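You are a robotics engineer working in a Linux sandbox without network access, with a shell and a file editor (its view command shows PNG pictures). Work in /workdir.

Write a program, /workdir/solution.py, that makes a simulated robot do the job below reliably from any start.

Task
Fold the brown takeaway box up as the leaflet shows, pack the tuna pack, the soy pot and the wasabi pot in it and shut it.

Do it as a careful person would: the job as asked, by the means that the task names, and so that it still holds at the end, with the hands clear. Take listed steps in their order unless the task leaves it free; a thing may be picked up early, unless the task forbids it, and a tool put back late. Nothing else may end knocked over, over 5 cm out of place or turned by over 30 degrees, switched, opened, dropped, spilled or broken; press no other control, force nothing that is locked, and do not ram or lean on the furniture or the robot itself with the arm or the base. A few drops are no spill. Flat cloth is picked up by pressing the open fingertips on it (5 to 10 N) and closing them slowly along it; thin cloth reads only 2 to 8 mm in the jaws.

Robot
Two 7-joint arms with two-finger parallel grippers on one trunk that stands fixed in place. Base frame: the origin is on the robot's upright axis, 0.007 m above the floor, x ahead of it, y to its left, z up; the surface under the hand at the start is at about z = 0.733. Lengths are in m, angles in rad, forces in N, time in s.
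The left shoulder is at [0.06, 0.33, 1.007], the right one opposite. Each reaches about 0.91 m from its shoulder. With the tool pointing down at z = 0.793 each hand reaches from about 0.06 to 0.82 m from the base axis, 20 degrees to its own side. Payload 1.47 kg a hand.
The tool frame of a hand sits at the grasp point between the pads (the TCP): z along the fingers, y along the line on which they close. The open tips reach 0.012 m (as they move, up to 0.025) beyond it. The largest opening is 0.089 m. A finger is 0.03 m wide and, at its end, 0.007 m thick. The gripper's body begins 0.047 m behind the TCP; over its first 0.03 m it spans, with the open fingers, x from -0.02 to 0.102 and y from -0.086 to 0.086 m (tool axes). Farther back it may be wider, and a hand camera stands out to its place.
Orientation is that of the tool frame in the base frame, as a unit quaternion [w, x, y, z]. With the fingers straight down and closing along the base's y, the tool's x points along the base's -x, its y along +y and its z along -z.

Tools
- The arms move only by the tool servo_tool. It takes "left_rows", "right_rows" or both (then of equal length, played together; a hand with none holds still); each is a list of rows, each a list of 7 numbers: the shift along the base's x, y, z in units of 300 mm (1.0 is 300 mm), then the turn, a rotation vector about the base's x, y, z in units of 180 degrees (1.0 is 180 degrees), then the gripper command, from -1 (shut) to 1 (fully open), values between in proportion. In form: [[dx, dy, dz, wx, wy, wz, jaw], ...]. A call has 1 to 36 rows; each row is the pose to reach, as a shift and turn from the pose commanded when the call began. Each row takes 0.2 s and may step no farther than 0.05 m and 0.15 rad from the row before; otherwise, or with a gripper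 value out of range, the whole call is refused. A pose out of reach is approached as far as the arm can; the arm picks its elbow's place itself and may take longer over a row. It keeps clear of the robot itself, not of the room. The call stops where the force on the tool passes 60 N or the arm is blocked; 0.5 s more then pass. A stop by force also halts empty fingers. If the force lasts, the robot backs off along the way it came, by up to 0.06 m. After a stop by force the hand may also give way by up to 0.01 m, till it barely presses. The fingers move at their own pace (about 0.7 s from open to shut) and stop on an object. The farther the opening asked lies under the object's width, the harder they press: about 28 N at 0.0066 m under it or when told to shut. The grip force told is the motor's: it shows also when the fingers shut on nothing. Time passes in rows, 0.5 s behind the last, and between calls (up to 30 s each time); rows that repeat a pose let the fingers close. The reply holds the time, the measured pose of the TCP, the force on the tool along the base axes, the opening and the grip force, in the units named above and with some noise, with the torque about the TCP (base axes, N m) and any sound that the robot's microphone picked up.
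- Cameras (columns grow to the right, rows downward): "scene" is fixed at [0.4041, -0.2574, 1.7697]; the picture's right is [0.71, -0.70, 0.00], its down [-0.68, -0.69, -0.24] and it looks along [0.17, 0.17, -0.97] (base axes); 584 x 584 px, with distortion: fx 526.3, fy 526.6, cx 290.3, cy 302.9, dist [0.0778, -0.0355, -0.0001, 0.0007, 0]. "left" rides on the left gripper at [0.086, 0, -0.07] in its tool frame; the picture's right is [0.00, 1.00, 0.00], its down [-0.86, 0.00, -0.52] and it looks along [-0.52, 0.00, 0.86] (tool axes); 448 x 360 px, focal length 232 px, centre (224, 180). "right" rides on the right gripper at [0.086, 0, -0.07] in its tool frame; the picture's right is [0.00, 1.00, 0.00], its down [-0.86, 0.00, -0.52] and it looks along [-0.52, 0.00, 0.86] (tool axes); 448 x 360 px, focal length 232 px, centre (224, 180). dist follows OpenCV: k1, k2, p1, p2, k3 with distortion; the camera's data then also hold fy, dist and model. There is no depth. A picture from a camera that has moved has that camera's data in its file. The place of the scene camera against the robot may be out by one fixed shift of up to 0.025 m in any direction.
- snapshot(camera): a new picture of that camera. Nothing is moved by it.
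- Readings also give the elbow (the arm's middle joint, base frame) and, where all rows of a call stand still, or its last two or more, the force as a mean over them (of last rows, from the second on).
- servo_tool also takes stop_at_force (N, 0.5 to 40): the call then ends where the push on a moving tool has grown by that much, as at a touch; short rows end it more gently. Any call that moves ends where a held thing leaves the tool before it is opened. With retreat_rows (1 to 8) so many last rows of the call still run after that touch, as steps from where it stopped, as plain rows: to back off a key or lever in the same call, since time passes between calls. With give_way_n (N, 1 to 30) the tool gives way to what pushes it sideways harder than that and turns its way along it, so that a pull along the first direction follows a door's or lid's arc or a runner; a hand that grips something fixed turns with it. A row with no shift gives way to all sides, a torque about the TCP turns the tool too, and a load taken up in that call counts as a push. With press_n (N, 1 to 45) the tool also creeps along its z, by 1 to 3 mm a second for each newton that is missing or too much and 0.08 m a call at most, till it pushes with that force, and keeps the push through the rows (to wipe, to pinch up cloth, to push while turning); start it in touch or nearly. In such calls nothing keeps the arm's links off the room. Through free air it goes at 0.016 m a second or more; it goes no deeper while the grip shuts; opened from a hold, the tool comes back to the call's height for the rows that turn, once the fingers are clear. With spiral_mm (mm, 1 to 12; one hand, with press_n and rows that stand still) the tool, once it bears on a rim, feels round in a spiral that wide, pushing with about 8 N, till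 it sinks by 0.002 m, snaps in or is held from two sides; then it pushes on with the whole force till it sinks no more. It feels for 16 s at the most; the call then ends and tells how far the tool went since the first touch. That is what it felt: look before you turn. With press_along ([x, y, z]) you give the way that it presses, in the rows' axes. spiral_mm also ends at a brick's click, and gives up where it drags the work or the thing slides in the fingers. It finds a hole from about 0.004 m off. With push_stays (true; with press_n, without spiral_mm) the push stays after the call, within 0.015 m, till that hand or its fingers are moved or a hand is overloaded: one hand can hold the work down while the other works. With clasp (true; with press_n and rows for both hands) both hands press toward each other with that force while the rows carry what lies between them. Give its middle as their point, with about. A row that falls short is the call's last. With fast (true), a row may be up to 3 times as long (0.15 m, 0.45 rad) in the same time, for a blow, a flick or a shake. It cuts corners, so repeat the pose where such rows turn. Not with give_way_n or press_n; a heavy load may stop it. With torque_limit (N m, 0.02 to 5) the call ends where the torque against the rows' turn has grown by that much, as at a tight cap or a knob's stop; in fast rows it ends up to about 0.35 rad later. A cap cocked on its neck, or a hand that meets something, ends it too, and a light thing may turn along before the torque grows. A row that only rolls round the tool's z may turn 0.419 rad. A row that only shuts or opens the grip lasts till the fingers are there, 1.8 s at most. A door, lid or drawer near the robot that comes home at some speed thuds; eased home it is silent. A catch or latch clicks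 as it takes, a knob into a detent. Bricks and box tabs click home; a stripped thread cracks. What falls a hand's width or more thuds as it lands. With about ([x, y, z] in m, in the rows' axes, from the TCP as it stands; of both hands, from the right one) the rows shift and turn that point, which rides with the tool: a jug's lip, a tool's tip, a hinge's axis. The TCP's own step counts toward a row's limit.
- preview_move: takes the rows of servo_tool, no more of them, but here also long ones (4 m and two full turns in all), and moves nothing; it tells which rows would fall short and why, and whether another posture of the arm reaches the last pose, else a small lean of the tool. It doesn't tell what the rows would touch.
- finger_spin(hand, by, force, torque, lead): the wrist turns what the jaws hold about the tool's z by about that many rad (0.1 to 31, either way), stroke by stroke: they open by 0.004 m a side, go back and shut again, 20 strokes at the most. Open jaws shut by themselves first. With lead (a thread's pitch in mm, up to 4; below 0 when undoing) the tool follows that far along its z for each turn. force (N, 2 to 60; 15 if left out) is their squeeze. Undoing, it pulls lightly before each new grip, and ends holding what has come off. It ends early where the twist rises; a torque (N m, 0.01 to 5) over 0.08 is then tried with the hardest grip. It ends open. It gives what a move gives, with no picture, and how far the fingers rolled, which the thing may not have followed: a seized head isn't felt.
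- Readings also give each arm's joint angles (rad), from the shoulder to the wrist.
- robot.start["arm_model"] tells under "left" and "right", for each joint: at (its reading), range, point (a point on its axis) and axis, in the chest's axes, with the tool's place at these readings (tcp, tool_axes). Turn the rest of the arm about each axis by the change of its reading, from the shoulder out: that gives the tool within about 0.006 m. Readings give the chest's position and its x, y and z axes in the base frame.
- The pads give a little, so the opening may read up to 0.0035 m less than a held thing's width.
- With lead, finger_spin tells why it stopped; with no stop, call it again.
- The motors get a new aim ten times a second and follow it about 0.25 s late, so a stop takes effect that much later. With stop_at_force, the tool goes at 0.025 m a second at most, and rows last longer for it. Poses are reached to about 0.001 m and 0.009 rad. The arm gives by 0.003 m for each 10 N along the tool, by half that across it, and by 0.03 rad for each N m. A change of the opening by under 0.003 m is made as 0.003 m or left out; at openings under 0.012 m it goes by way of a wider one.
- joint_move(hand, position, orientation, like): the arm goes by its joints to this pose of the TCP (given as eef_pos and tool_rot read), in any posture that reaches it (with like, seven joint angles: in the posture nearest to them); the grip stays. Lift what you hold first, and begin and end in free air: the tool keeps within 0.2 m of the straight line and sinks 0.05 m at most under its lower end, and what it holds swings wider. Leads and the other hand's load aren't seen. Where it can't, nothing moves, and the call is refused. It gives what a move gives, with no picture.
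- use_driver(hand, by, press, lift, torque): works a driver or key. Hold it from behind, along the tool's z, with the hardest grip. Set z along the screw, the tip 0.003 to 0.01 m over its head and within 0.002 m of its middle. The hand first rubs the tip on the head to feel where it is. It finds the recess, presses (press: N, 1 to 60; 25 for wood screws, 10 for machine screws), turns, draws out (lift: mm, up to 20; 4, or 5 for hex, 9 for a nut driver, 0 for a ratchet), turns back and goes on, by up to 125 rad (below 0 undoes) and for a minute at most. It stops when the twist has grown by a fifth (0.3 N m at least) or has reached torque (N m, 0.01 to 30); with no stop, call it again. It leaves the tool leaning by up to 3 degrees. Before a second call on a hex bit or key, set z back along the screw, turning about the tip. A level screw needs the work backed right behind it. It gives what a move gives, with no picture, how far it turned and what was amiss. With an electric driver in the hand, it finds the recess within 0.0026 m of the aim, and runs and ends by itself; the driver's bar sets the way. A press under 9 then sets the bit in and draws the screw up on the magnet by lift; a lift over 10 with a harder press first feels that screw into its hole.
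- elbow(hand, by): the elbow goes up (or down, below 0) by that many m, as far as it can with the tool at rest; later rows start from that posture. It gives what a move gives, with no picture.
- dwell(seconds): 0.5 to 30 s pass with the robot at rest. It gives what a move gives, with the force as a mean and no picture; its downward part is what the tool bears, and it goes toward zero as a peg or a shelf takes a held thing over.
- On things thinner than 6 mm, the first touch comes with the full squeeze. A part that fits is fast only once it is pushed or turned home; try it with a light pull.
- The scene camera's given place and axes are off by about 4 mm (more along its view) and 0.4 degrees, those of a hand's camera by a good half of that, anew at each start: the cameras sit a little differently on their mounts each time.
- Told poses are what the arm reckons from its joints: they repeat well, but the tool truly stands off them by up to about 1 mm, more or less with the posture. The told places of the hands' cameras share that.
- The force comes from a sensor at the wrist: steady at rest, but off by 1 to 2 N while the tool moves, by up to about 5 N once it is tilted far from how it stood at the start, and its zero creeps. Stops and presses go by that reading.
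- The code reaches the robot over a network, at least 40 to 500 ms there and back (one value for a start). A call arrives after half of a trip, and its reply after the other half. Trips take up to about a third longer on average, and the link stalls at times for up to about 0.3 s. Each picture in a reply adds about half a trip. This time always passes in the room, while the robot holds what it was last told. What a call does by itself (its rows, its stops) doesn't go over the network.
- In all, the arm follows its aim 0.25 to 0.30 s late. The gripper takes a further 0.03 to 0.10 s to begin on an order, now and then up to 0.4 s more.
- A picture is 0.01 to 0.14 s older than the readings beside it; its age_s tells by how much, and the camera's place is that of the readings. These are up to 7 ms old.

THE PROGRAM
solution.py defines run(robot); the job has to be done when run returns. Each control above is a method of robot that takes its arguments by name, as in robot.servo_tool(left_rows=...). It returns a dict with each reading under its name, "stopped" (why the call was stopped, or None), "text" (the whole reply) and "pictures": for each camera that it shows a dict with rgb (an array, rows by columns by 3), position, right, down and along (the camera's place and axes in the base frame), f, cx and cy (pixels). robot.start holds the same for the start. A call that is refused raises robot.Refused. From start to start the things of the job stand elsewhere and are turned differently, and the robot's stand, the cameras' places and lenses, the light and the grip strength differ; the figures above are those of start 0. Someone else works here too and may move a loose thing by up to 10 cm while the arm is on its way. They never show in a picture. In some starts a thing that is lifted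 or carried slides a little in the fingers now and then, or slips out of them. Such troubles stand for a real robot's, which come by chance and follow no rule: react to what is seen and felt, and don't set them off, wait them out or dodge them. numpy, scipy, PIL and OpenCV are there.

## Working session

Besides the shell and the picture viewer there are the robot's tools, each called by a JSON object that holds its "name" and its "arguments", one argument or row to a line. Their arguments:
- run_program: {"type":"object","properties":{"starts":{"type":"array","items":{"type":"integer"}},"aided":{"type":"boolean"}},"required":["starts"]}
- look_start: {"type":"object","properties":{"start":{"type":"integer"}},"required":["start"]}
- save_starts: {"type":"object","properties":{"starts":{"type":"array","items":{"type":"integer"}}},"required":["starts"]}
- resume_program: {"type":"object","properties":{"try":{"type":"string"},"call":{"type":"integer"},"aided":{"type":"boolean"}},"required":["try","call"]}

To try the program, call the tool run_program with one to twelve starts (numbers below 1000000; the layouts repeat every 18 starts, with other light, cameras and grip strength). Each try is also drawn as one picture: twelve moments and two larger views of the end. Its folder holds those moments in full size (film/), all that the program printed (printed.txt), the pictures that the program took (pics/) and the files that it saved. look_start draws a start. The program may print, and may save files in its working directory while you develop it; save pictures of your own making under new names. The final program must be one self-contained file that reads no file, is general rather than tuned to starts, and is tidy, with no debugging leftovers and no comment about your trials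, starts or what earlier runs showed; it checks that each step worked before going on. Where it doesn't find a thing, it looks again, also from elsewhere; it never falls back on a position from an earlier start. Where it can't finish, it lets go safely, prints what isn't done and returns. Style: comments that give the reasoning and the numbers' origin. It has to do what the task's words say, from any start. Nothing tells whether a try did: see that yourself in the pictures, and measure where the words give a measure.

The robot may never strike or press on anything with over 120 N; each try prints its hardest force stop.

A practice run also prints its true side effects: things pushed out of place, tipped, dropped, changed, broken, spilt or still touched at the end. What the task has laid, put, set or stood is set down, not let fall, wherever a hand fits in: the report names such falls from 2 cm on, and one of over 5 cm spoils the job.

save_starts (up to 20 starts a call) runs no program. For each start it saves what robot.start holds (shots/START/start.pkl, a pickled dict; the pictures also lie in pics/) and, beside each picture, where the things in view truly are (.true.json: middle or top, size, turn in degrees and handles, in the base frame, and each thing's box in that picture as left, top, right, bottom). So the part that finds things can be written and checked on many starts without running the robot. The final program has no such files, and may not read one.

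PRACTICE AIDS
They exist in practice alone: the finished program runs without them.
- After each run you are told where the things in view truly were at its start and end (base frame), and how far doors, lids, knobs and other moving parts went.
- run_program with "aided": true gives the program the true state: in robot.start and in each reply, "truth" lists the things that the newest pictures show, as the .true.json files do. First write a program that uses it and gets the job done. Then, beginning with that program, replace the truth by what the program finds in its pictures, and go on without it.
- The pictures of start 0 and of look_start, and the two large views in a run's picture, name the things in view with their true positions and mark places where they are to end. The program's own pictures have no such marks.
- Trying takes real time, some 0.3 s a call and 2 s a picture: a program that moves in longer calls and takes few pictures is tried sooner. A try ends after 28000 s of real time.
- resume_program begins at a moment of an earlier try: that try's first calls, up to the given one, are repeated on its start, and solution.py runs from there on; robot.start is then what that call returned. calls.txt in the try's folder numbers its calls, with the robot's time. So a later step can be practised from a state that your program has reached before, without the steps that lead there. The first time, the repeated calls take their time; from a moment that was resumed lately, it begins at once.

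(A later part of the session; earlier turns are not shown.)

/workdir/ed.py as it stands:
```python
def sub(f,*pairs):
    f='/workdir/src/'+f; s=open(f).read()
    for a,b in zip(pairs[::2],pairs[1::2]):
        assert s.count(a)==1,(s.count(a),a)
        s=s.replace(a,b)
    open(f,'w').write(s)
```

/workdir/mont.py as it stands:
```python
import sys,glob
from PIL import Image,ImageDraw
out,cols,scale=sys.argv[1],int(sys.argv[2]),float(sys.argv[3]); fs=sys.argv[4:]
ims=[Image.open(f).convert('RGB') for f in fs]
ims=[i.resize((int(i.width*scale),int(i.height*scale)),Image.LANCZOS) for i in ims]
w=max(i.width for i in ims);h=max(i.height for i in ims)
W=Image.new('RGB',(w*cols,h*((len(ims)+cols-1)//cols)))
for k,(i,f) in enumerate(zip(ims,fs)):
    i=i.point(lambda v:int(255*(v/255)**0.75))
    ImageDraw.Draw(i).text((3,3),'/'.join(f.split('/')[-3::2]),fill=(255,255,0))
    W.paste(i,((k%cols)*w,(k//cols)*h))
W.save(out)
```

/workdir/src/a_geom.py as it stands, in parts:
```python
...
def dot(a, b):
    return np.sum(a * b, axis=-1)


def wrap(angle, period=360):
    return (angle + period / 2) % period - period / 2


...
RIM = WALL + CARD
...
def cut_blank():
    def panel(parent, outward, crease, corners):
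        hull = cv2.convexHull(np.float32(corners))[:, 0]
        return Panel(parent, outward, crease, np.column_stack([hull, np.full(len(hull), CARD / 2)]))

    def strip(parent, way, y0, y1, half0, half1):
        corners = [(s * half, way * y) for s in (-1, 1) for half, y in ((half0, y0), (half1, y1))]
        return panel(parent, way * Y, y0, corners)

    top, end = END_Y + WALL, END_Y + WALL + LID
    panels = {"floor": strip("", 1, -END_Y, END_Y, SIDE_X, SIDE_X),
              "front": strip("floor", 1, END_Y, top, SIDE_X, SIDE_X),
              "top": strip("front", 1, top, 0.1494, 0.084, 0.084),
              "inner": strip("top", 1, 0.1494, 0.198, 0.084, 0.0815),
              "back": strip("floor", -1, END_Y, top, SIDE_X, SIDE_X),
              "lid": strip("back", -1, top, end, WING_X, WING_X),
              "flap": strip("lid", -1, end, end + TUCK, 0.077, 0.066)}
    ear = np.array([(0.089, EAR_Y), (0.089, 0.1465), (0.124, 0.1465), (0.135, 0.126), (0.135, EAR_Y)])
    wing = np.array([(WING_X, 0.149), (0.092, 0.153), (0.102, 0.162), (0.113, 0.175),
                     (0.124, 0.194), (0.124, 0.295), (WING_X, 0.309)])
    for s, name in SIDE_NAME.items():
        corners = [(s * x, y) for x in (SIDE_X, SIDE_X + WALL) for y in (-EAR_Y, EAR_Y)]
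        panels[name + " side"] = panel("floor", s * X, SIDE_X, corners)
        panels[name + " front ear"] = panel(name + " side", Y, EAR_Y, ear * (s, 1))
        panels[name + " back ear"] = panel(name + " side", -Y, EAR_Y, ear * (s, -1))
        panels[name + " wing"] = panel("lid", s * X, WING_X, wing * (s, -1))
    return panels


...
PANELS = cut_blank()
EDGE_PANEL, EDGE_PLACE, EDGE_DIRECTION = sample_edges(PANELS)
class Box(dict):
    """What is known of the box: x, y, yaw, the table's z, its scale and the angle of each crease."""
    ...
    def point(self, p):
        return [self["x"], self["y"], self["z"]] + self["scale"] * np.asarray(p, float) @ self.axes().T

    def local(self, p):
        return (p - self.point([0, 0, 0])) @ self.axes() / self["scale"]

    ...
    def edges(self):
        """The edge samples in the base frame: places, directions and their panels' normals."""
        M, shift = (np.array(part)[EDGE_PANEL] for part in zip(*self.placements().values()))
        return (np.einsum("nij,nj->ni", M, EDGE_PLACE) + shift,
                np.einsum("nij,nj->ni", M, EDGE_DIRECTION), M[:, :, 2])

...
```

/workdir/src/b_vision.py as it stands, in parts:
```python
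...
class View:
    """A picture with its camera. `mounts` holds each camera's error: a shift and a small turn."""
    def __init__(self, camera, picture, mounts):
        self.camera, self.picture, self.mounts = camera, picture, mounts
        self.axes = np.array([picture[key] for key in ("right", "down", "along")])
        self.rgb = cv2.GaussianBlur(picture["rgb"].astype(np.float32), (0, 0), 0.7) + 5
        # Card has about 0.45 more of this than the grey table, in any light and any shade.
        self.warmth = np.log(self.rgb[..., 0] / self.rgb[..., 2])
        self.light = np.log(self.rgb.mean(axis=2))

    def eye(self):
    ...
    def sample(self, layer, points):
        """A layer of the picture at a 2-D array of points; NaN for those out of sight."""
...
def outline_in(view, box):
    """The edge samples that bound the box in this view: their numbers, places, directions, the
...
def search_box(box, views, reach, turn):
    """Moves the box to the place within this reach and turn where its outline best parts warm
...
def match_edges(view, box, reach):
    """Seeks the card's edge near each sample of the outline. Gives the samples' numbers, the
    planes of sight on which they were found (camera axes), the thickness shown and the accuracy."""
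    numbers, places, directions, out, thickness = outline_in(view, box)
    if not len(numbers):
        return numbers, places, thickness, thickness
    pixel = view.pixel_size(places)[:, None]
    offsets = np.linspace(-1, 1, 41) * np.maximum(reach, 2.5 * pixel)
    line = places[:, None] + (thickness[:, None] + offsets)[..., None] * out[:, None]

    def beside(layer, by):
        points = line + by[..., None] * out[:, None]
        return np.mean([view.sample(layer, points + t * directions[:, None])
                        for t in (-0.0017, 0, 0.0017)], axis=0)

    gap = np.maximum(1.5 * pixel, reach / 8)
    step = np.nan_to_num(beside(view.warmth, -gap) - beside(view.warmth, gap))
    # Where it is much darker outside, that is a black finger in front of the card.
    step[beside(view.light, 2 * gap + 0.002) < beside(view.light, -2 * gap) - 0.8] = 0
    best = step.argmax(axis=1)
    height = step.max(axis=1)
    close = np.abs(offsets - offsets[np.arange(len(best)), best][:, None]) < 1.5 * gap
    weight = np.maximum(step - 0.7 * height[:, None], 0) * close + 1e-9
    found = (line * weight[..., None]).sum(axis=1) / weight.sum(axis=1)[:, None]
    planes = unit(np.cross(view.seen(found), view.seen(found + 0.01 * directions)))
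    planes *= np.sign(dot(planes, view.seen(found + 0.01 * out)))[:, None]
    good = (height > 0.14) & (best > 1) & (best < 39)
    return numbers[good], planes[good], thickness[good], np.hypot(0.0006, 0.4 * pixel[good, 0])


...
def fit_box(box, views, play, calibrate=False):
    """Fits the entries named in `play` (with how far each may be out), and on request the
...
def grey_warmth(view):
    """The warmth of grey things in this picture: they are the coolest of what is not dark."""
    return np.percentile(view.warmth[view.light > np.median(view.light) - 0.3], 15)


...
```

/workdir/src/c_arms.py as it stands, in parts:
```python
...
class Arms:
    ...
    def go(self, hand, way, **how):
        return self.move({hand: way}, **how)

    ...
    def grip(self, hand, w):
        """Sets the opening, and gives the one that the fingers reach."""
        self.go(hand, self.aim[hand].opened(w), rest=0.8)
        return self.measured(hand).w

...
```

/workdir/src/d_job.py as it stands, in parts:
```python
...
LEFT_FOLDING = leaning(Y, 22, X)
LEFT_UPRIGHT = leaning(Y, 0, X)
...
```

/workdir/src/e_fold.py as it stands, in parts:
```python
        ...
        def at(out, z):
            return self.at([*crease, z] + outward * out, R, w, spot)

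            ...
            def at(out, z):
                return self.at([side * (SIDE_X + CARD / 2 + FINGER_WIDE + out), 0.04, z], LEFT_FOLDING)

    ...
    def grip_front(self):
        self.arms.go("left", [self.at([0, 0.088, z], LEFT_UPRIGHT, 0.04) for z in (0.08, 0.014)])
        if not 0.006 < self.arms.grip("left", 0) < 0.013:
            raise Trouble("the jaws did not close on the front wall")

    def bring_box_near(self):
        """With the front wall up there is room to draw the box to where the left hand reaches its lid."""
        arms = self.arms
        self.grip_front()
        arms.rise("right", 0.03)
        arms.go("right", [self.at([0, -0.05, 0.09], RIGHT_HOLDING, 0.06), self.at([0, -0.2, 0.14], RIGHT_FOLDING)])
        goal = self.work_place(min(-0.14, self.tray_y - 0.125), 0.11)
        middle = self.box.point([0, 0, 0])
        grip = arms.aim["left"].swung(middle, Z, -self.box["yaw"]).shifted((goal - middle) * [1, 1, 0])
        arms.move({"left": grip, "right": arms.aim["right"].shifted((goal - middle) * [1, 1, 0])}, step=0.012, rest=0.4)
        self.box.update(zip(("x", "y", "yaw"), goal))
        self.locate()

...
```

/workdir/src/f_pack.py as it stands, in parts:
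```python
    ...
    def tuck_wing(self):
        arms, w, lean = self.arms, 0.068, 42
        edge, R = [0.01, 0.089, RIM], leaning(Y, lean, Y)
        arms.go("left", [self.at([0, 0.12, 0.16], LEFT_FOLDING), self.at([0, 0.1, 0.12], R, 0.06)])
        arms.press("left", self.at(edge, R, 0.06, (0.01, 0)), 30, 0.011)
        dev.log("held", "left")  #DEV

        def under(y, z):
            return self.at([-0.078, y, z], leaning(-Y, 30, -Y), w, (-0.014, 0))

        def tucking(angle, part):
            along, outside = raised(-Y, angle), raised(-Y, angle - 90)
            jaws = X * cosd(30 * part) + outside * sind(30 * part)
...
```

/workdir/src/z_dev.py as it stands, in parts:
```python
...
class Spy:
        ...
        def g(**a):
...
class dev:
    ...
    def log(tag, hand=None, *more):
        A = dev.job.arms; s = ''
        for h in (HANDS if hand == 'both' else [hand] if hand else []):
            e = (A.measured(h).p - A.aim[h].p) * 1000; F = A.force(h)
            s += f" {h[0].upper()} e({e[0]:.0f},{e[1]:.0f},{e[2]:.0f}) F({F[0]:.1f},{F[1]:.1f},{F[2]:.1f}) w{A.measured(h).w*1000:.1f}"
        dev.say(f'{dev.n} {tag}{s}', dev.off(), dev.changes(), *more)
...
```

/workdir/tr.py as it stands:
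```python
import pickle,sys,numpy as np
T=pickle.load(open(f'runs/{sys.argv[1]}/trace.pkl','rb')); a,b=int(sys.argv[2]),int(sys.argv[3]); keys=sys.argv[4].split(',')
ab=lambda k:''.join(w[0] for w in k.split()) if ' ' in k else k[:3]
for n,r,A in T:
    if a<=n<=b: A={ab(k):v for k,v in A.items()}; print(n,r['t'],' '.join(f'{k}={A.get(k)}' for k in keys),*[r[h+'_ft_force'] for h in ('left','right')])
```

{"name": "resume_program", "arguments": {
  "try": "055_start5",
  "call": 337,
  "aided": true
}}

```text
start 5: the program ran to its end; ended at 658 s after 17 calls; force stops 0; side effects: takeaway front is still touched; takeaway roll is still touched; takeaway lid is still touched; takeaway right dust is still touched; picture: runs/056_start5/film.png
truly, at the start (base frame, m): brown takeaway box middle [0.553, -0.114, 0.751], turned -152.0 degrees; tuna pack middle [0.662, 0.31, 0.763], turned 132.0 degrees; brown takeaway box inside top [0.554, -0.115, 0.753], turned -152.0 degrees; soy pot middle [0.609, 0.262, 0.763], turned 132.0 degrees; wasabi pot middle [0.554, 0.212, 0.763], turned 132.0 degrees; brown takeaway box right side middle [0.454, -0.167, 0.751], turned to 0.0 degrees (shut 90.0, open 0.0); brown takeaway box right front ear middle [0.399, -0.064, 0.751], turned to -0.0 degrees (shut 90.0, open 0.0); brown takeaway box right back ear middle [0.51, -0.27, 0.751], turned to 0.1 degrees (shut 90.0, open 0.0); brown takeaway box front wall middle [0.497, -0.011, 0.751], turned to 0.1 degrees (shut 90.0, open 0.0); brown takeaway box wall top middle [0.483, 0.015, 0.751], turned to 0.0 degrees (shut 90.0, open 0.0); brown takeaway box back wall middle [0.609, -0.217, 0.751], turned to 0.0 degrees (shut 90.0, open 0.0); grinder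 nut middle [0.519, 0.488, 0.903], turned -83.0 degrees; brown takeaway box inner wall middle [0.47, 0.04, 0.751], turned to 0.0 degrees (shut 90.0, open 0.0); grinder head middle [0.519, 0.488, 0.875], turned -83.0 degrees; order tray middle [0.609, 0.262, 0.753], turned 132.0 degrees; brown takeaway box left side middle [0.652, -0.06, 0.751], turned to 0.0 degrees (shut 90.0, open 0.0)
truly, at the end (base frame, m): brown takeaway box middle [0.498, -0.147, 0.768], turned -172.0 degrees; tuna pack middle [0.465, -0.15, 0.779], turned 98.0 degrees; brown takeaway box wall top middle [0.485, -0.052, 0.802], turned to 87.4 degrees (shut 90.0, open 0.0); brown takeaway box right lid wing middle [0.414, -0.156, 0.875], turned to 81.0 degrees (shut 90.0, open 0.0); brown takeaway box front wall middle [0.485, -0.053, 0.776], turned to 90.5 degrees (shut 90.0, open 0.0); brown takeaway box inner wall middle [0.486, -0.06, 0.778], turned to 91.8 degrees (shut 90.0, open 0.0); brown takeaway box lid middle [0.5, -0.159, 0.889], turned to 40.1 degrees (shut 90.0, open 0.0); brown takeaway box lid flap middle [0.488, -0.074, 0.932], turned to 68.4 degrees (shut 90.0, open 0.0); brown takeaway box right side middle [0.413, -0.154, 0.793], turned to 91.5 degrees (shut 90.0, open 0.0); brown takeaway box left side middle [0.584, -0.13, 0.793], turned to 89.7 degrees (shut 90.0, open 0.0); brown takeaway box right back ear middle [0.453, -0.234, 0.808], turned to 94.9 degrees (shut 90.0, open 0.0); brown takeaway box back wall middle [0.51, -0.231, 0.81], turned to 90.7 degrees (shut 90.0, open 0.0); brown takeaway box left back ear middle [0.567, -0.218, 0.809], turned to 95.1 degrees (shut 90.0, open 0.0); order tray middle [0.625, 0.265, 0.753], turned 132.0 degrees
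truly, parts that move: brown takeaway box right side turns from 90 (shut) to 0 (open) degrees: 0 at the start, 0 to 91.5 on the way, 91.5 at the end; brown takeaway box right front ear turns from 90 (shut) to 0 (open) degrees: -0 at the start, -0 to -0 on the way, -0 at the end; brown takeaway box right back ear turns from 90 (shut) to 0 (open) degrees: 0.1 at the start, 0.1 to 94.9 on the way, 94.9 at the end; brown takeaway box front wall turns from 90 (shut) to 0 (open) degrees: 0.1 at the start, 0.1 to 90.5 on the way, 90.5 at the end; brown takeaway box wall top turns from 90 (shut) to 0 (open) degrees: 0 at the start, 0 to 87.4 on the way, 87.4 at the end; brown takeaway box back wall turns from 90 (shut) to 0 (open) degrees: 0 at the start, 0 to 90.7 on the way, 90.7 at the end; brown takeaway box inner wall turns from 90 (shut) to 0 (open) degrees: 0 at the start, 0 to 91.8 on the way, 91.8 at the end; brown takeaway box left side turns from 90 (shut) to 0 (open) degrees: 0 at the start, 0 to 89.8 on the way, 89.7 at the end
```

```bash
cd /workdir; ./L tuck_wing . 170 | tail -40
```

```text
runs/056_start5
== tuck_wing call 337 t 627
343 held L e(3,0,9) F(-1.4,4.9,17.7) w62.1 box(1.3,-2.8,-0.0,-0.4) bac=20 fbe=94 ffe=90 fs=90 fw=94 fla=68 fro=90 inn=92 nbe=93 nfe=90 ns=90 nw=52 top=87
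345 tuck 100 R e(-1,-0,0) F(-0.1,-0.5,0.1) w67.5 box(1.3,-2.8,-0.0,-0.4) bac=91 lid=10
346 tuck 110 R e(-1,-0,1) F(0.7,-0.8,-0.1) w67.5 box(1.3,-2.8,-0.0,-0.4) lid=20
347 tuck 112 R e(-0,-1,1) F(-0.7,0.0,1.6) w68.0 box(1.3,-2.8,-0.0,-0.4) lid=22 nw=58
   ! 348 ['held l 3
349 tuck 114 R e(-1,-0,-1) F(-2.1,-1.1,0.4) w68.0 box(19.4,-13.6,8.0,6.6,tilt 5) lid=34 nw=70
350 tuck 125 R e(-2,-1,2) F(-7.0,-4.1,5.5) w69.7 box(19.4,-12.6,12.0,6.6,tilt 7) lid=40 nw=77
351 tuck 135 R e(1,-5,10) F(-10.1,-10.3,18.6) w74.5 box(27.3,-13.5,16.9,8.6,tilt 11) nbe=94 ns=92 nw=81
351 TROUBLE a wing did not go in L e(8,4,5) F(5.5,7.1,10.5) w61.6 R e(1,-5,10) F(-10.1,-10.3,18.6) w74.5 box(27.3,-13.5,16.9,8.6,tilt 11) 
== end call 354 t 657
```

```bash
cd /workdir && python3 tr.py 056_start5 337 351 bac,top | head -9; ls runs/056_start5/film runs/056_start5/pics; python3 mont.py v/m.png 2 0.9 runs/056_start5/pics/*scene.png runs/056_start5/pics/*left.png
```

```text
338 633.6 bac=19.8 top=87.3 [0.7, -0.6, 0.0] [0.4, -0.3, 0.1]
339 635.0 bac=19.8 top=87.3 [0.6, -0.2, -0.4] [0.5, -0.6, 0.2]
340 637.7 bac=19.8 top=87.3 [0.7, 0.0, 0.2] [0.5, -0.6, 0.1]
341 638.7 bac=19.8 top=87.3 [1.1, 0.3, 2.1] [0.5, -0.5, 0.2]
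342 640.5 bac=19.8 top=87.3 [-4.7, 5.3, 31.6] [0.2, -0.5, 0.1]
343 641.6 bac=19.8 top=87.3 [-0.8, 4.7, 17.3] [0.4, -0.6, 0.0]
344 648.4 bac=85.3 top=87.3 [-0.7, 4.1, 16.9] [0.4, -0.7, -0.5]
345 649.4 bac=90.6 top=87.3 [-0.7, 4.2, 17.0] [0.3, -1.2, -0.4]
346 650.4 bac=90.6 top=87.3 [-0.5, 4.3, 17.1] [1.1, -1.5, -0.6]
runs/056_start5/film:
00_499s.png
01_528s.png
02_528s.png
03_558s.png
04_587s.png
05_587s.png
06_620s.png
07_620s.png
08_628s.png
09_658s.png
10_658s.png
11_658s.png

runs/056_start5/pics:
387_scene.json
387_scene.png
402_left.json
402_left.png
403_right.json
403_right.png
404_scene.json
404_scene.png
```

View /workdir/v/m.png

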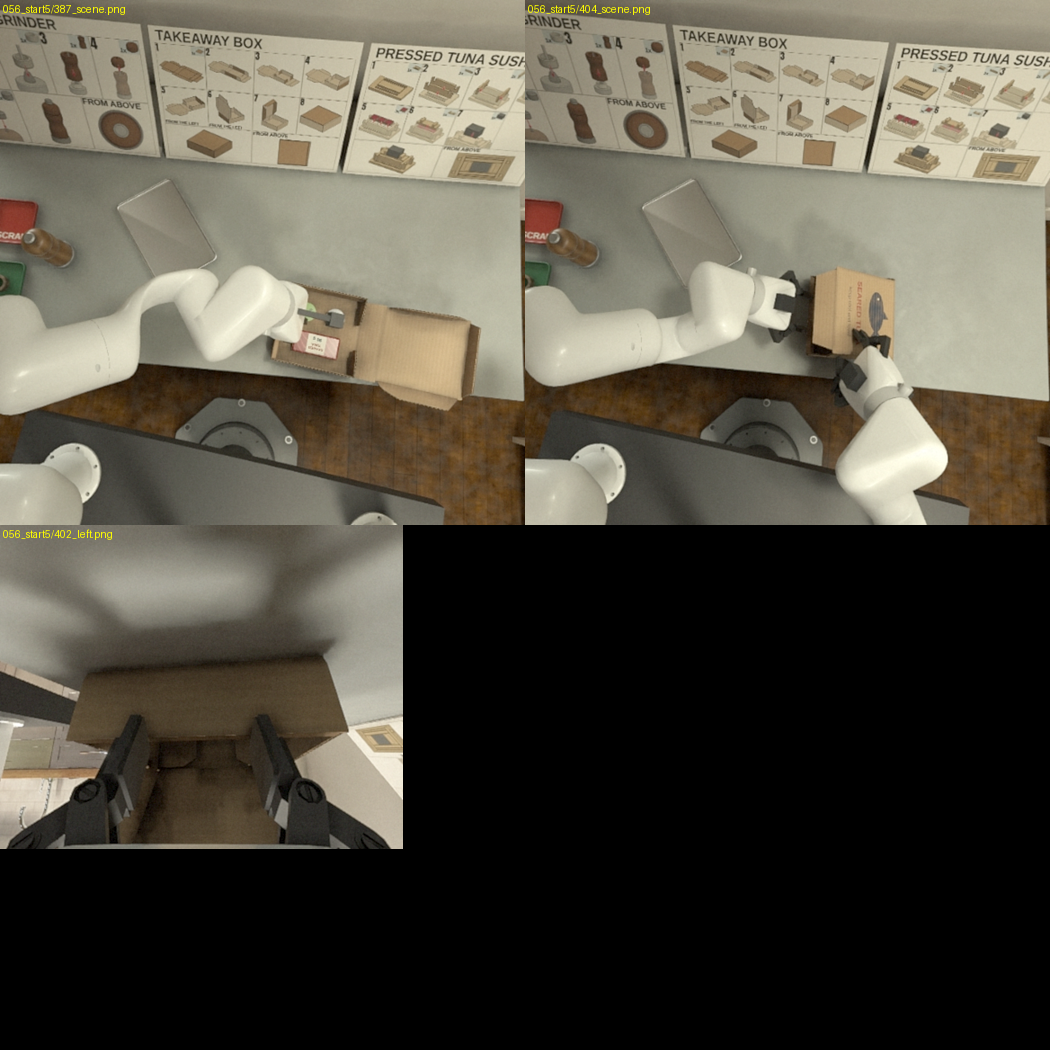

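```bash
cd /workdir && for d in 051_start19 051_start64 051_start8 053_start3 053_start5 053_start64; do echo $d $(grep -A1 -m1 'calibrate call' runs/$d/log.txt >/dev/null; grep "'scene'" runs/$d/log.txt | cut -c1-6); grep LOC runs/$d/log.txt | sed 's/.*box~\?(\([^,]*\),\([^,]*\),.*/\2/' | tr '\n' ' '; echo;  grep LOC runs/$d/log.txt | sed 's/.*box~\?(\([^,]*\),\([^,]*\),.*/\1/' | tr '\n' ' '; echo; done; cat t_v1.py | head -40
```

```text
051_start19 1.0020
0.5 -1.0 -0.7 -0.3 0.1 -0.5 -1.1 -0.7 -0.7 -0.7 -0.1 -0.0 0.4 -0.2 -0.7 -0.0 -0.2 0.1 -0.2 -0.7 -1.9 -1.5 
2.4 2.1 -0.4 -0.6 -0.4 -0.2 -0.3 -1.2 -1.2 -0.8 -0.4 -0.8 -0.3 0.2 -1.1 -0.7 -1.5 -0.8 -1.4 -1.1 -1.0 -0.9 
051_start64 1.0051
1.0 0.8 -1.9 -1.6 -1.5 -1.5 -1.4 -1.5 -1.0 -0.9 -1.2 -1.5 -1.0 -0.8 -1.6 -1.6 
-0.3 -0.2 -0.1 -0.8 0.0 0.0 1.1 1.0 0.9 0.4 0.2 0.1 0.6 0.5 0.4 0.2 
051_start8 1.0037
-1.8 -1.7 -0.9 -0.5 -1.0 -1.0 
3.2 3.5 0.3 -0.9 -0.0 0.0 
053_start3 1.0045
-0.9 0.3 -1.2 -0.8 -1.1 -1.1 -1.5 -1.5 -1.0 -0.9 -0.9 -0.7 -1.4 -0.7 -1.2 -1.4 -1.6 -1.3 -0.4 -0.8 -1.6 
0.3 -0.2 0.6 0.1 0.6 -0.4 0.4 0.6 0.9 0.4 0.8 0.0 -0.1 0.1 0.4 0.2 0.7 0.7 0.0 0.3 1.5 
053_start5 1.0036
-4.0 -2.7 -1.3 -0.8 -1.2 -1.8 -1.7 -1.0 -0.9 -0.6 -0.6 -0.6 -0.5 -0.1 -0.1 -1.2 -2.8 -2.6 -1.7 -2.5 -3.0 -4.0 -4.2 -3.7 
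2.0 2.8 0.6 0.2 -0.1 -0.6 -0.2 0.7 0.8 0.9 -0.2 -0.3 -0.0 0.8 0.1 -1.1 0.0 -0.1 0.4 -0.3 0.4 0.7 -0.4 1.5 
053_start64 1.0053
1.0 0.9 -1.8 -1.7 -1.4 -1.9 -0.9 -1.4 -0.6 -0.8 -1.0 -1.1 -0.6 -0.4 -2.0 -1.8 -2.6 -1.5 -1.8 -1.5 -1.8 -1.5 1.0 0.9 
-0.3 -0.6 -0.3 -0.6 0.5 0.3 0.3 0.5 0.5 -0.3 -0.5 -0.8 -0.1 -0.1 -0.4 -0.2 -0.6 -0.6 -0.2 -0.8 -0.7 -0.7 -0.3 -1.1 
import pickle,json,time,sys
exec(open('src/a_geom.py').read()+open('src/b_vision.py').read())
np.set_printoptions(precision=1,suppress=True,linewidth=200)
class dev:
    def fit(views,matches,result): dev.s=[len(m[0]) for m in matches],round(float(np.median(np.abs(result.fun))),2)
for s in range(18):
    S=pickle.load(open(f'shots/{s}/start.pkl','rb')); T={}
    for c in ('scene','left','right'):
        for t in json.load(open(f'shots/{s}/pics/000_{c}.true.json'))['things']: T[t['name']]=t
    b=T['brown takeaway box']
    mounts={c:np.zeros(6) for c in MOUNT_PLAY}; V={c:View(c,p,mounts) for c,p in S['pictures'].items()}
    box=Box(dict.fromkeys(PANELS,0.),x=0.55,y=-0.1,z=0.74,yaw=0,scale=1.)
    t=time.time(); search_box(box,[V['right'],V['left']],0.3,180); t1=time.time()
    e=lambda:np.array([(box['x']-b['centre'][0])*1e3,(box['y']-b['centre'][1])*1e3,(box['z']-b['foot_top_z'][0])*1e3,wrap(box['yaw']-b['yaw']+180)])
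    e0=e(); u=fit_box(box,[V['right'],V['left']],dict(x=.02,y=.02,yaw=5,z=.02))
    print(s,e0,e(),dev.s,np.array([u['x']*1e3,u['y']*1e3,u['yaw']]),'%.1f %.1f'%(t1-t,time.time()-t1),np.round(table_front([V['scene']],box['z']),3).tolist())
```

```bash
cd /workdir && cat > t_v2.py <<'E'
import pickle,json,time,sys,glob,collections
exec(open('src/a_geom.py').read()+open('src/b_vision.py').read())
np.set_printoptions(precision=1,suppress=True,linewidth=200)
class dev:
    def fit(views,matches,result): dev.m=matches; dev.r=result
    def say(*a): pass
def load(f):
    b,cr,mounts,pics,T,grey=pickle.load(open(f,'rb'))
    return Box(b),cr,mounts,[View(c,p,mounts) for c,p in pics],T,grey
def err(box,T):
    b=T['brown takeaway box']; e=box.local(np.array(b['centre']))*1e3
    return np.array([e[0],e[1],wrap(b['yaw']-180-box['yaw'])])
def groups(box,views,G):
    places=box.edges()[0]; names=list(PANELS)
    for v in views:
        n,pl,th,acc=match_edges(v,box,0.004)
        r=-(dot(v.seen(places[n]),pl)+th)*1e3
        for i,x in zip(n,r):
            o=np.cross(EDGE_DIRECTION[i],Z); G[(names[EDGE_PANEL[i]],int(round(np.degrees(np.arctan2(o[1],o[0]))/45)*45))][v.camera=='scene'].append(x)
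def show(G):
    for k,v in sorted(G.items()):
        if len(v[0])+len(v[1])>60: print(k,*[f'{np.median(a):.1f}({len(a)})' if a else '-' for a in v],end='; ')
    print()
if __name__=='__main__':
  G=collections.defaultdict(lambda:([],[]))
  for d in '051_start19 051_start64 051_start8 053_start3 053_start5'.split():
    box,cr,mounts,views,T,_=load(f'runs/{d}/look031.pkl')
    seen = Box(box); search_box(seen, views[2::3], 0.04, 0)
    mounts["scene"][:3] = views[2].axes @ (box.point([0, 0, 0]) - seen.point([0, 0, 0]))
    fit_box(box, views, {"x": 0.02, "y": 0.02, "z": 0.0005, "yaw": 5, "scale": 1e-5}, calibrate=True)
    print(d,err(box,T),(box['z']-T['brown takeaway box']['foot_top_z'][0])*1e3,{k:v*1e3 for k,v in mounts.items()}); groups(box,views,G)
  show(G)
E
python3 t_v2.py
```

```text
051_start19 [-0.4 -0.4 -0.4] -0.24426222633866512 {'scene': array([ 3.5,  4.5, 21.2, 10. ,  5.3,  6.8]), 'left': array([-0.5, -4.5, -3.1,  0.5,  0.2,  1.9]), 'right': array([ 1.6,  0.1, -3.1, -1.5, -5.8, -4.8])}Traceback (most recent call last):
  File "/workdir/t_v2.py", line 27, in <module>
    box,cr,mounts,views,T,_=load(f'runs/{d}/look031.pkl')
                            ~~~~^^^^^^^^^^^^^^^^^^^^^^^^^
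  File "/workdir/t_v2.py", line 8, in load
    b,cr,mounts,pics,T,grey=pickle.load(open(f,'rb'))
                                        ~~~~^^^^^^^^
FileNotFoundError: [Errno 2] No such file or directory: 'runs/051_start64/look031.pkl'
```

```bash
cd /workdir && sed -i "s|load(f'runs/{d}/look031.pkl')|load(sorted(glob.glob(f'runs/{d}/look*.pkl'))[1])|; s|,{k:v\*1e3 for k,v in mounts.items()})|)|" t_v2.py && python3 t_v2.py
```

```text
051_start19 [-0.4 -0.4 -0.4] -0.24426222633866512
051_start64 [-0.1 -1.1  0.2] 0.1788581674561085
051_start8 [ 0.3 -0.4  0.3] 0.34760020311752626
053_start3 [ 0.7 -0.7 -0.4] 0.5389022906879815
053_start5 [ 0.7 -0.8  0.2] -0.4286914091373717
('far back ear', -90) 0.8(60) 0.6(79); ('far back ear', -45) 1.5(40) 1.0(56); ('far back ear', 0) 0.2(70) 0.3(98); ('far front ear', 0) 0.4(70) 0.5(105); ('far front ear', 45) 1.2(40) 1.0(60); ('far front ear', 90) 1.1(66) 0.4(90); ('far side', 0) -0.5(237) -0.5(509); ('far wing', -90) -0.5(120) -1.1(113); ('far wing', 0) 0.2(274) 0.4(296); ('far wing', 45) 0.0(90) 0.2(116); ('flap', -180) -0.3(100) -0.1(53); ('flap', -90) 0.5(271) 0.4(205); ('flap', 0) -0.4(120) -0.4(116); ('inner', 0) -0.4(135) -0.4(111); ('inner', 90) 0.3(462) -0.3(311); ('inner', 180) -0.5(130) -0.9(69); ('near back ear', -135) 1.1(49) 0.7(32); ('near back ear', -90) 0.6(88) 0.6(74); ('near back ear', 180) 0.3(93) 0.2(50); ('near front ear', 90) 0.8(84) 0.2(64); ('near front ear', 135) 1.3(43) 0.8(40); ('near front ear', 180) 0.7(69) 0.3(70); ('near side', 180) -0.3(344) -0.5(301); ('near wing', -90) -0.7(97) -1.2(51); ('near wing', 135) 0.0(129) 0.7(99); ('near wing', 180) 0.2(178) 0.4(89); 
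```

```bash
cd /workdir && cat > t_v3.py <<'E'
from t_v2 import *
for d in '051_start19 053_start3 053_start5 053_start64'.split():
  G=collections.defaultdict(lambda:([],[])); E=[]
  fs=sorted(glob.glob(f'runs/{d}/look*.pkl'))
  box,cr,M,views,T,_=load(fs[1])
  seen = Box(box); search_box(seen, views[2::3], 0.04, 0)
  M["scene"][:3] = views[2].axes @ (box.point([0, 0, 0]) - seen.point([0, 0, 0]))
  fit_box(box, views, {"x": 0.02, "y": 0.02, "z": 0.0005, "yaw": 5, "scale": float(sys.argv[1])}, calibrate=True); sc,z=box['scale'],box['z']; E.append(err(box,T))
  for f in fs[-8:]:
    box,cr,mounts,views,T,_=load(f); mounts.update(M); box.update(scale=sc,z=z)
    if 'top' not in cr: continue
    search_box(box,views,0.04,10); fit_box(box,views,{"x": 0.02, "y": 0.02, "yaw": 5, **{n: p for n, (_, p) in cr.items()}}); E.append(err(box,T))
    b=T['brown takeaway box']; box.update(x=b['centre'][0],y=b['centre'][1]); box.update({k:t['now'] for k,t in T.items() if k in PANELS and 'now' in t})
    groups(box,views,G)
  print(d,round(sc,4),np.array(E).T[:2])
  if len(sys.argv)>2 and d.endswith(('t5','t19')): show(G)
E
python3 t_v3.py 1e-5 1
```

```text
051_start19 1.0 [[-0.4 -1.6 -1.  -1.5 -1.2 -1.  -1. ]
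 [-0.4  0.1  0.3  0.1 -0.7 -1.7 -1.2]]
('back', 0) 0.6(59) 0.0(38); ('back', 180) -0.8(71) -0.6(40); ('far back ear', 90) 0.4(35) -0.6(36); ('far side', -90) -0.2(40) -0.2(40); ('far side', 0) -0.8(157) -2.3(177); ('far side', 180) 0.7(129) -; ('far wing', 0) 1.6(31) 0.0(102); ('far wing', 180) 0.6(62) -; ('flap', -90) 0.6(23) 0.7(102); ('flap', 90) 1.0(61) -0.5(34); ('floor', 0) 2.1(137) 1.4(4); ('floor', 180) -0.7(6) -0.6(156); ('front', -90) 0.6(62) -; ('front', 90) -0.7(153) -1.0(140); ('front', 180) -0.7(21) -0.5(53); ('lid', -90) 0.3(64) -0.0(42); ('lid', 0) 2.0(67) 1.7(6); ('near side', 0) - -1.9(152); ('near side', 180) -2.3(258) -; ('near wing', 135) -0.2(56) 0.5(24); ('near wing', 180) -0.9(53) 0.1(39); ('top', -90) 0.1(146) -0.1(137); 
053_start3 1.0 [[ 0.7  0.4  0.5  0.1  0.   1.6]
 [-0.7 -0.7 -0.9  0.4 -0.8 -0.9]]
053_start5 1.0 [[ 0.7 -0.2 -0.4  0.3 -0.6  0.6  0.7 -0.7  1.3]
 [-0.8 -2.4 -2.2 -1.3 -2.5 -2.7 -3.4 -3.9 -3.4]]
('back', 0) -0.5(47) -0.6(51); ('back', 180) -0.7(52) -0.3(69); ('far side', 0) -1.1(342) -3.0(193); ('far side', 180) 0.5(100) -; ('far wing', -90) -1.4(19) -2.3(44); ('far wing', 0) -0.6(70) 0.3(100); ('far wing', 45) -0.6(37) 0.4(43); ('flap', -90) 0.3(22) -0.9(42); ('flap', 90) 0.0(73) -3.5(60); ('floor', 0) 1.9(106) -; ('floor', 90) 2.4(115) 3.0(58); ('floor', 180) -0.5(6) 2.3(279); ('front', -90) 1.5(122) 3.5(117); ('front', 0) 1.0(71) -0.5(29); ('front', 90) -0.1(218) 3.4(39); ('lid', -90) 1.3(91) -2.4(79); ('lid', 0) 0.6(41) -0.6(22); ('near back ear', 90) -1.3(48) -1.6(28); ('near side', -90) -1.7(52) -3.0(34); ('near side', 0) - 0.9(270); ('near side', 180) -2.0(276) 0.1(60); ('top', -90) 0.5(208) 1.3(17); 
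053_start64 1.0 [[-0.2 -0.6 -0.7  0.1 -1.  -0.6 -0.7 -0.5 -1.6]
 [-0.9 -1.5 -0.7 -0.9 -1.2 -0.9 -0.3  0.8  0.5]]
```

```bash
cd /workdir && cat > t_v4.py <<'E'
from t_v2 import *
for d in sys.argv[1:]:
  fs=sorted(glob.glob(f'runs/{d}/look*.pkl')); E=[]
  for f in fs[2::2]:
    e=[]
    for sl in (slice(0,2),slice(2,3)):
        box,cr,mounts,views,T,_=load(f)
        search_box(box,views,0.04,10); fit_box(box,views[sl],{"x": 0.02, "y": 0.02, "yaw": 5, **{n: p for n, (_, p) in cr.items()}}); e+=list(err(box,T)[:2])
    E.append(e)
  print(d); print(np.array(E).T)
E
python3 t_v4.py 053_start5 053_start3 051_start19; python3 - <<'E'
import cv2,glob,numpy as np
for d in '053_start5 053_start3 051_start19'.split():
    fs=sorted(glob.glob(f'/workdir/runs/{d}/pics/*scene.png')); g=lambda f:np.float32(cv2.imread(f,0))
    print([np.round(cv2.phaseCorrelate(g(fs[1]),g(f))[0],1).tolist() for f in fs[2::3]])
E
```

```text
053_start5
[[-0.4 -0.7  1.2  1.4 -0.4  1.1 -2.9 -0.4 -1.6 -1.   0.5]
 [ 0.5 -1.9 -4.1 -0.2 -0.7  0.3 -2.9 -2.9 -2.4 -1.9 -0.5]
 [ 0.4 -0.4  0.6  0.6  0.1  0.6 -0.3  1.1  1.2  1.3  2.4]
 [-0.9 -1.7 -0.8 -0.8 -0.5 -0.1 -1.1 -2.  -2.3 -4.7 -4.6]]
053_start3
[[-0.4 -0.4  1.  -0.1  0.   0.3 -1.2  0.2 -0.8]
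 [-0.2 -1.2 -2.1 -1.  -0.9 -0.5 -1.4 -1.  -0.7]
 [ 0.4 -0.2  0.8  0.6 -0.  -0.1  0.7  1.5  1.7]
 [-0.8 -1.2 -1.3 -1.2 -0.6 -1.  -1.2 -1.1 -2.1]]
051_start19
[[-0.8  0.9 -0.9 -0.9 -0.9  0.4 -2.5 -0.8 -1.3 -1.1]
 [ 0.2 -0.7 -1.1 -0.5 -0.3  0.3 -0.6 -0.1 -0.7 -1.1]
 [-0.6 -0.4 -1.3 -1.5 -0.5  0.1 -0.  -0.5  0.5 -0.5]
 [-0.3 -0.4 -0.6 -0.8  0.  -0.4  0.2  0.  -0.2 -0.6]]
[[0.0, -0.0], [-0.0, 0.0], [0.0, 0.0], [-0.0, 0.0], [-0.0, 0.1], [-0.0, 0.0], [-0.0, 0.0], [-0.0, -0.0]]
[[0.0, 0.0], [-0.0, -0.0], [-0.0, -0.0], [0.0, 0.0], [-0.0, 0.0], [-0.0, 0.0], [-0.0, -0.0]]
[[0.0, -0.0], [0.0, -0.0], [-0.0, 0.0], [-0.0, -0.0], [-0.0, -0.0], [0.0, -0.0], [-0.0, -0.0], [0.0, -0.0]]
```

```bash
cd /workdir && cat > t_ov.py <<'E'
from t_v2 import *
def pix(v,P):
    h,w=v.light.shape; g=np.float32(np.dstack(np.meshgrid(np.arange(w),np.arange(h))+(np.zeros((h,w)),))) if 0 else np.float32(np.dstack([*np.meshgrid(np.arange(w),np.arange(h)),np.zeros((h,w))]))
    return v.sample(g,P[None])[0][:,:2]
if __name__=='__main__':
  box,cr,mounts,views,T,_=load(sys.argv[1]); b=T['brown takeaway box']; box.update(x=b['centre'][0],y=b['centre'][1]); box.update({k:t['now'] for k,t in T.items() if k in PANELS and 'now' in t})
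  v=views[int(sys.argv[2])]; _,P,_,o,th=outline_in(v,box); u=pix(v,P+o*th[:,None]); u=u[np.isfinite(u[:,0])]
  lo=np.maximum(u.min(0)-10,0).astype(int); hi=(u.max(0)+10).astype(int); k=max(1,900//(hi[0]-lo[0])); ims=[]
  for im in (v.picture['rgb'][...,::-1],cv2.cvtColor(np.uint8(np.clip((v.warmth-grey_warmth(v))*300+40,0,255)),cv2.COLOR_GRAY2BGR)):
    im=cv2.resize(np.ascontiguousarray(im[lo[1]:hi[1],lo[0]:hi[0]]),None,fx=k,fy=k,interpolation=cv2.INTER_NEAREST)
    for p in u: cv2.circle(im,tuple(np.int32((p-lo+0.5)*k).tolist()),1,(0,255,0),-1)
    ims.append(im)
  cv2.imwrite('v/m.png',np.vstack(ims))
E
python3 t_ov.py runs/053_start5/look337.pkl 2
```

```text
(no output)
```

View /workdir/v/m.png

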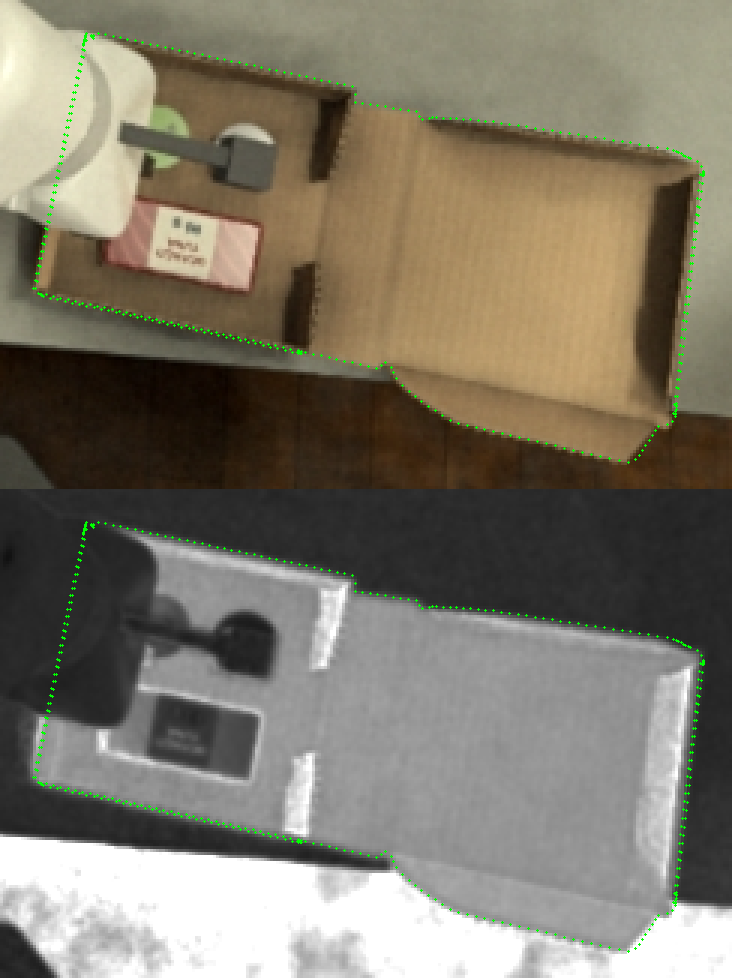

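```bash
cd /workdir && cat > t_v5.py <<'E'
import sys,pickle,glob,numpy as np
src=open('src/a_geom.py').read()+open('src/b_vision.py').read()
def sub(a,b):
    global src
    assert src.count(a)==1,a
    src=src.replace(a,b)
v=sys.argv[1]
if 'D' in v:
    sub('0.1494, 0.198,','0.1494, 0.199,'); sub('(0.089, 0.1465), (0.124, 0.1465), (0.135, 0.126)','(0.089, 0.147), (0.125, 0.147), (0.135, 0.128)')
if 'B' in v: sub('np.hypot(0.0006, 0.4 * pixel[good, 0])','np.hypot(0.0004, 0.8 * pixel[good, 0])')
if 'C' in v:
    sub('''        self.light = np.log(self.rgb.mean(axis=2))
''','''        self.light = np.log(self.rgb.mean(axis=2))
''')
    sub('''    weight = np.maximum(step - 0.7 * height[:, None], 0) * close + 1e-9
''','''    weight = np.maximum(step - 0.7 * height[:, None], 0) * close * np.exp(KK * np.nan_to_num(beside(view.light, 0 * gap))) + 1e-9
''')
if 'E' in v:
    sub('''    weight = np.maximum(step - 0.7 * height[:, None], 0) * close + 1e-9
''','''    step = np.nan_to_num(step * close * np.exp(KK * (beside(view.light, gap) + beside(view.light, -gap)) / 2))
    weight = np.maximum(step - 0.7 * step.max(axis=1, keepdims=True), 0) + 1e-9
''')
if 'G' in v: sub('(0, 0), 0.7)','(0, 0), 0.45)')
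KK=float(sys.argv[2]) if len(sys.argv)>2 else 1
exec(src)
np.set_printoptions(precision=2,suppress=True,linewidth=200)
class dev:
    def fit(*a): pass
def load(f):
    b,cr,mounts,pics,T,grey=pickle.load(open(f,'rb'))
    return Box(b),cr,mounts,[View(c,p,mounts) for c,p in pics],T,grey
def err(box,T):
    b=T['brown takeaway box']; e=box.local(np.array(b['centre']))*1e3
    return np.array([e[0],e[1],wrap(b['yaw']-180-box['yaw'])])
E=[];S=[];A=[]
for d in '051_start19 051_start8 053_start3 053_start5 053_start64'.split():
  fs=sorted(glob.glob(f'runs/{d}/look*.pkl'))
  box,cr,M,views,T,_=load(fs[1])
  seen = Box(box); search_box(seen, views[2::3], 0.04, 0)
  M["scene"][:3] = views[2].axes @ (box.point([0, 0, 0]) - seen.point([0, 0, 0]))
  fit_box(box, views, {"x": 0.02, "y": 0.02, "z": 0.0005, "yaw": 5, "scale": .02}, calibrate=True); sc,z=box['scale'],box['z']; S.append(sc)
  for f in fs[2::2]:
    box,cr,mounts,views,T,_=load(f); mounts.update(M); box.update(scale=sc,z=z)
    if 'lid' in cr and cr['lid'][0]>10: continue
    search_box(box,views,0.04,10); u=fit_box(box,views,{"x": 0.02, "y": 0.02, "yaw": 5, **{n: p for n, (_, p) in cr.items()}}); E.append(err(box,T))
    A+=[box[k]-T[k]['now'] for k in cr if u[k]<1.5 and cr[k][1]>3 and not T[k].get('old')]
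E=np.array(E); print(sys.argv[1:],'mean',E.mean(0),'rms',np.sqrt((E**2).mean(0)),'max',np.abs(E).max(0),'scale',(np.array(S)-1)*1e3,'ang',np.round(np.sqrt(np.mean(np.square(A))),2))
E
export OMP_NUM_THREADS=1; (for a in A D "DE 1" "DE 2"; do python3 t_v5.py $a; done) & (for a in DB DG "DGE 1" "DBGE 1.5"; do python3 t_v5.py $a; done); wait
```

```text
['DB'] mean [-0.22 -0.83  0.1 ] rms [0.62 1.19 0.33] max [1.2  3.47 0.6 ] scale [0.47 2.2  2.9  2.28 3.73] ang 2.18
['A'] mean [-0.21 -1.07  0.1 ] rms [0.62 1.32 0.33] max [1.19 3.97 0.62] scale [2.01 3.7  4.54 3.63 5.34] ang 2.06
['D'] mean [-0.17 -0.81  0.1 ] rms [0.6  1.16 0.33] max [1.27 3.48 0.62] scale [0.63 2.54 3.11 2.41 3.85] ang 2.89
['DG'] mean [-0.17 -0.79  0.11] rms [0.6  1.14 0.34] max [1.3  3.36 0.63] scale [0.66 2.66 3.06 2.59 4.08] ang 2.42
['DE', '1'] mean [-0.15 -0.75  0.1 ] rms [0.61 1.04 0.33] max [1.3  2.54 0.61] scale [0.63 2.33 2.73 2.17 3.91] ang 2.64
['DGE', '1'] mean [-0.15 -0.73  0.1 ] rms [0.59 1.04 0.33] max [1.36 2.81 0.62] scale [0.69 2.31 2.69 2.14 3.99] ang 2.18
['DBGE', '1.5'] mean [-0.17 -0.73  0.1 ] rms [0.6  1.02 0.33] max [1.27 2.97 0.61] scale [0.5  1.9  2.31 1.81 3.83] ang 1.51
['DE', '2'] mean [-0.14 -0.66  0.1 ] rms [0.57 0.94 0.33] max [1.35 2.55 0.61] scale [0.63 2.06 2.3  1.94 4.  ] ang 2.71
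```

```bash
cd /workdir && python3 - <<'E'
from ed import sub
sub('a_geom.py','0.1494, 0.198,','0.1494, 0.199,','(0.089, 0.1465), (0.124, 0.1465), (0.135, 0.126)','(0.089, 0.147), (0.125, 0.147), (0.135, 0.128)')
sub('b_vision.py','np.hypot(0.0006, 0.4 * pixel[good, 0])','np.hypot(0.0005, 0.6 * pixel[good, 0])','''    weight = np.maximum(step - 0.7 * height[:, None], 0) * close + 1e-9
''','''    # Blur shifts a step in warmth toward its darker side; weighting by the light undoes that.
    step = np.nan_to_num(step * close * np.exp(beside(view.light, gap) + beside(view.light, -gap)))
    weight = np.maximum(step - 0.7 * step.max(axis=1, keepdims=True), 0) + 1e-9
''')
sub('f_pack.py','[0.01, 0.089, RIM]','[0, 0.0875, RIM]','R, 0.06)])','R, 0.089)])','R, 0.06, (0.01, 0)), 30','R, 0.089, (0.01, 0)), 32',
'''        arms.go("left", [self.at([0, 0.12, 0.16], LEFT_FOLDING), ''','''        self.grip_front()
        dev.log("squared", "left")  #DEV
        arms.grip("left", 0.04)
        arms.go("left", [self.at([0, 0.088, 0.1], LEFT_UPRIGHT, 0.04), ''')
E
./mk press_lid 055_start5 tuck_wing
python3 mont.py v/m.png 2 1.1 $(for s in 0 7 11 3; do ls runs/053_start$s/pics/*left.png | tail -1; done)
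```

```text
/workdir/runs/055_start5 call 337
```

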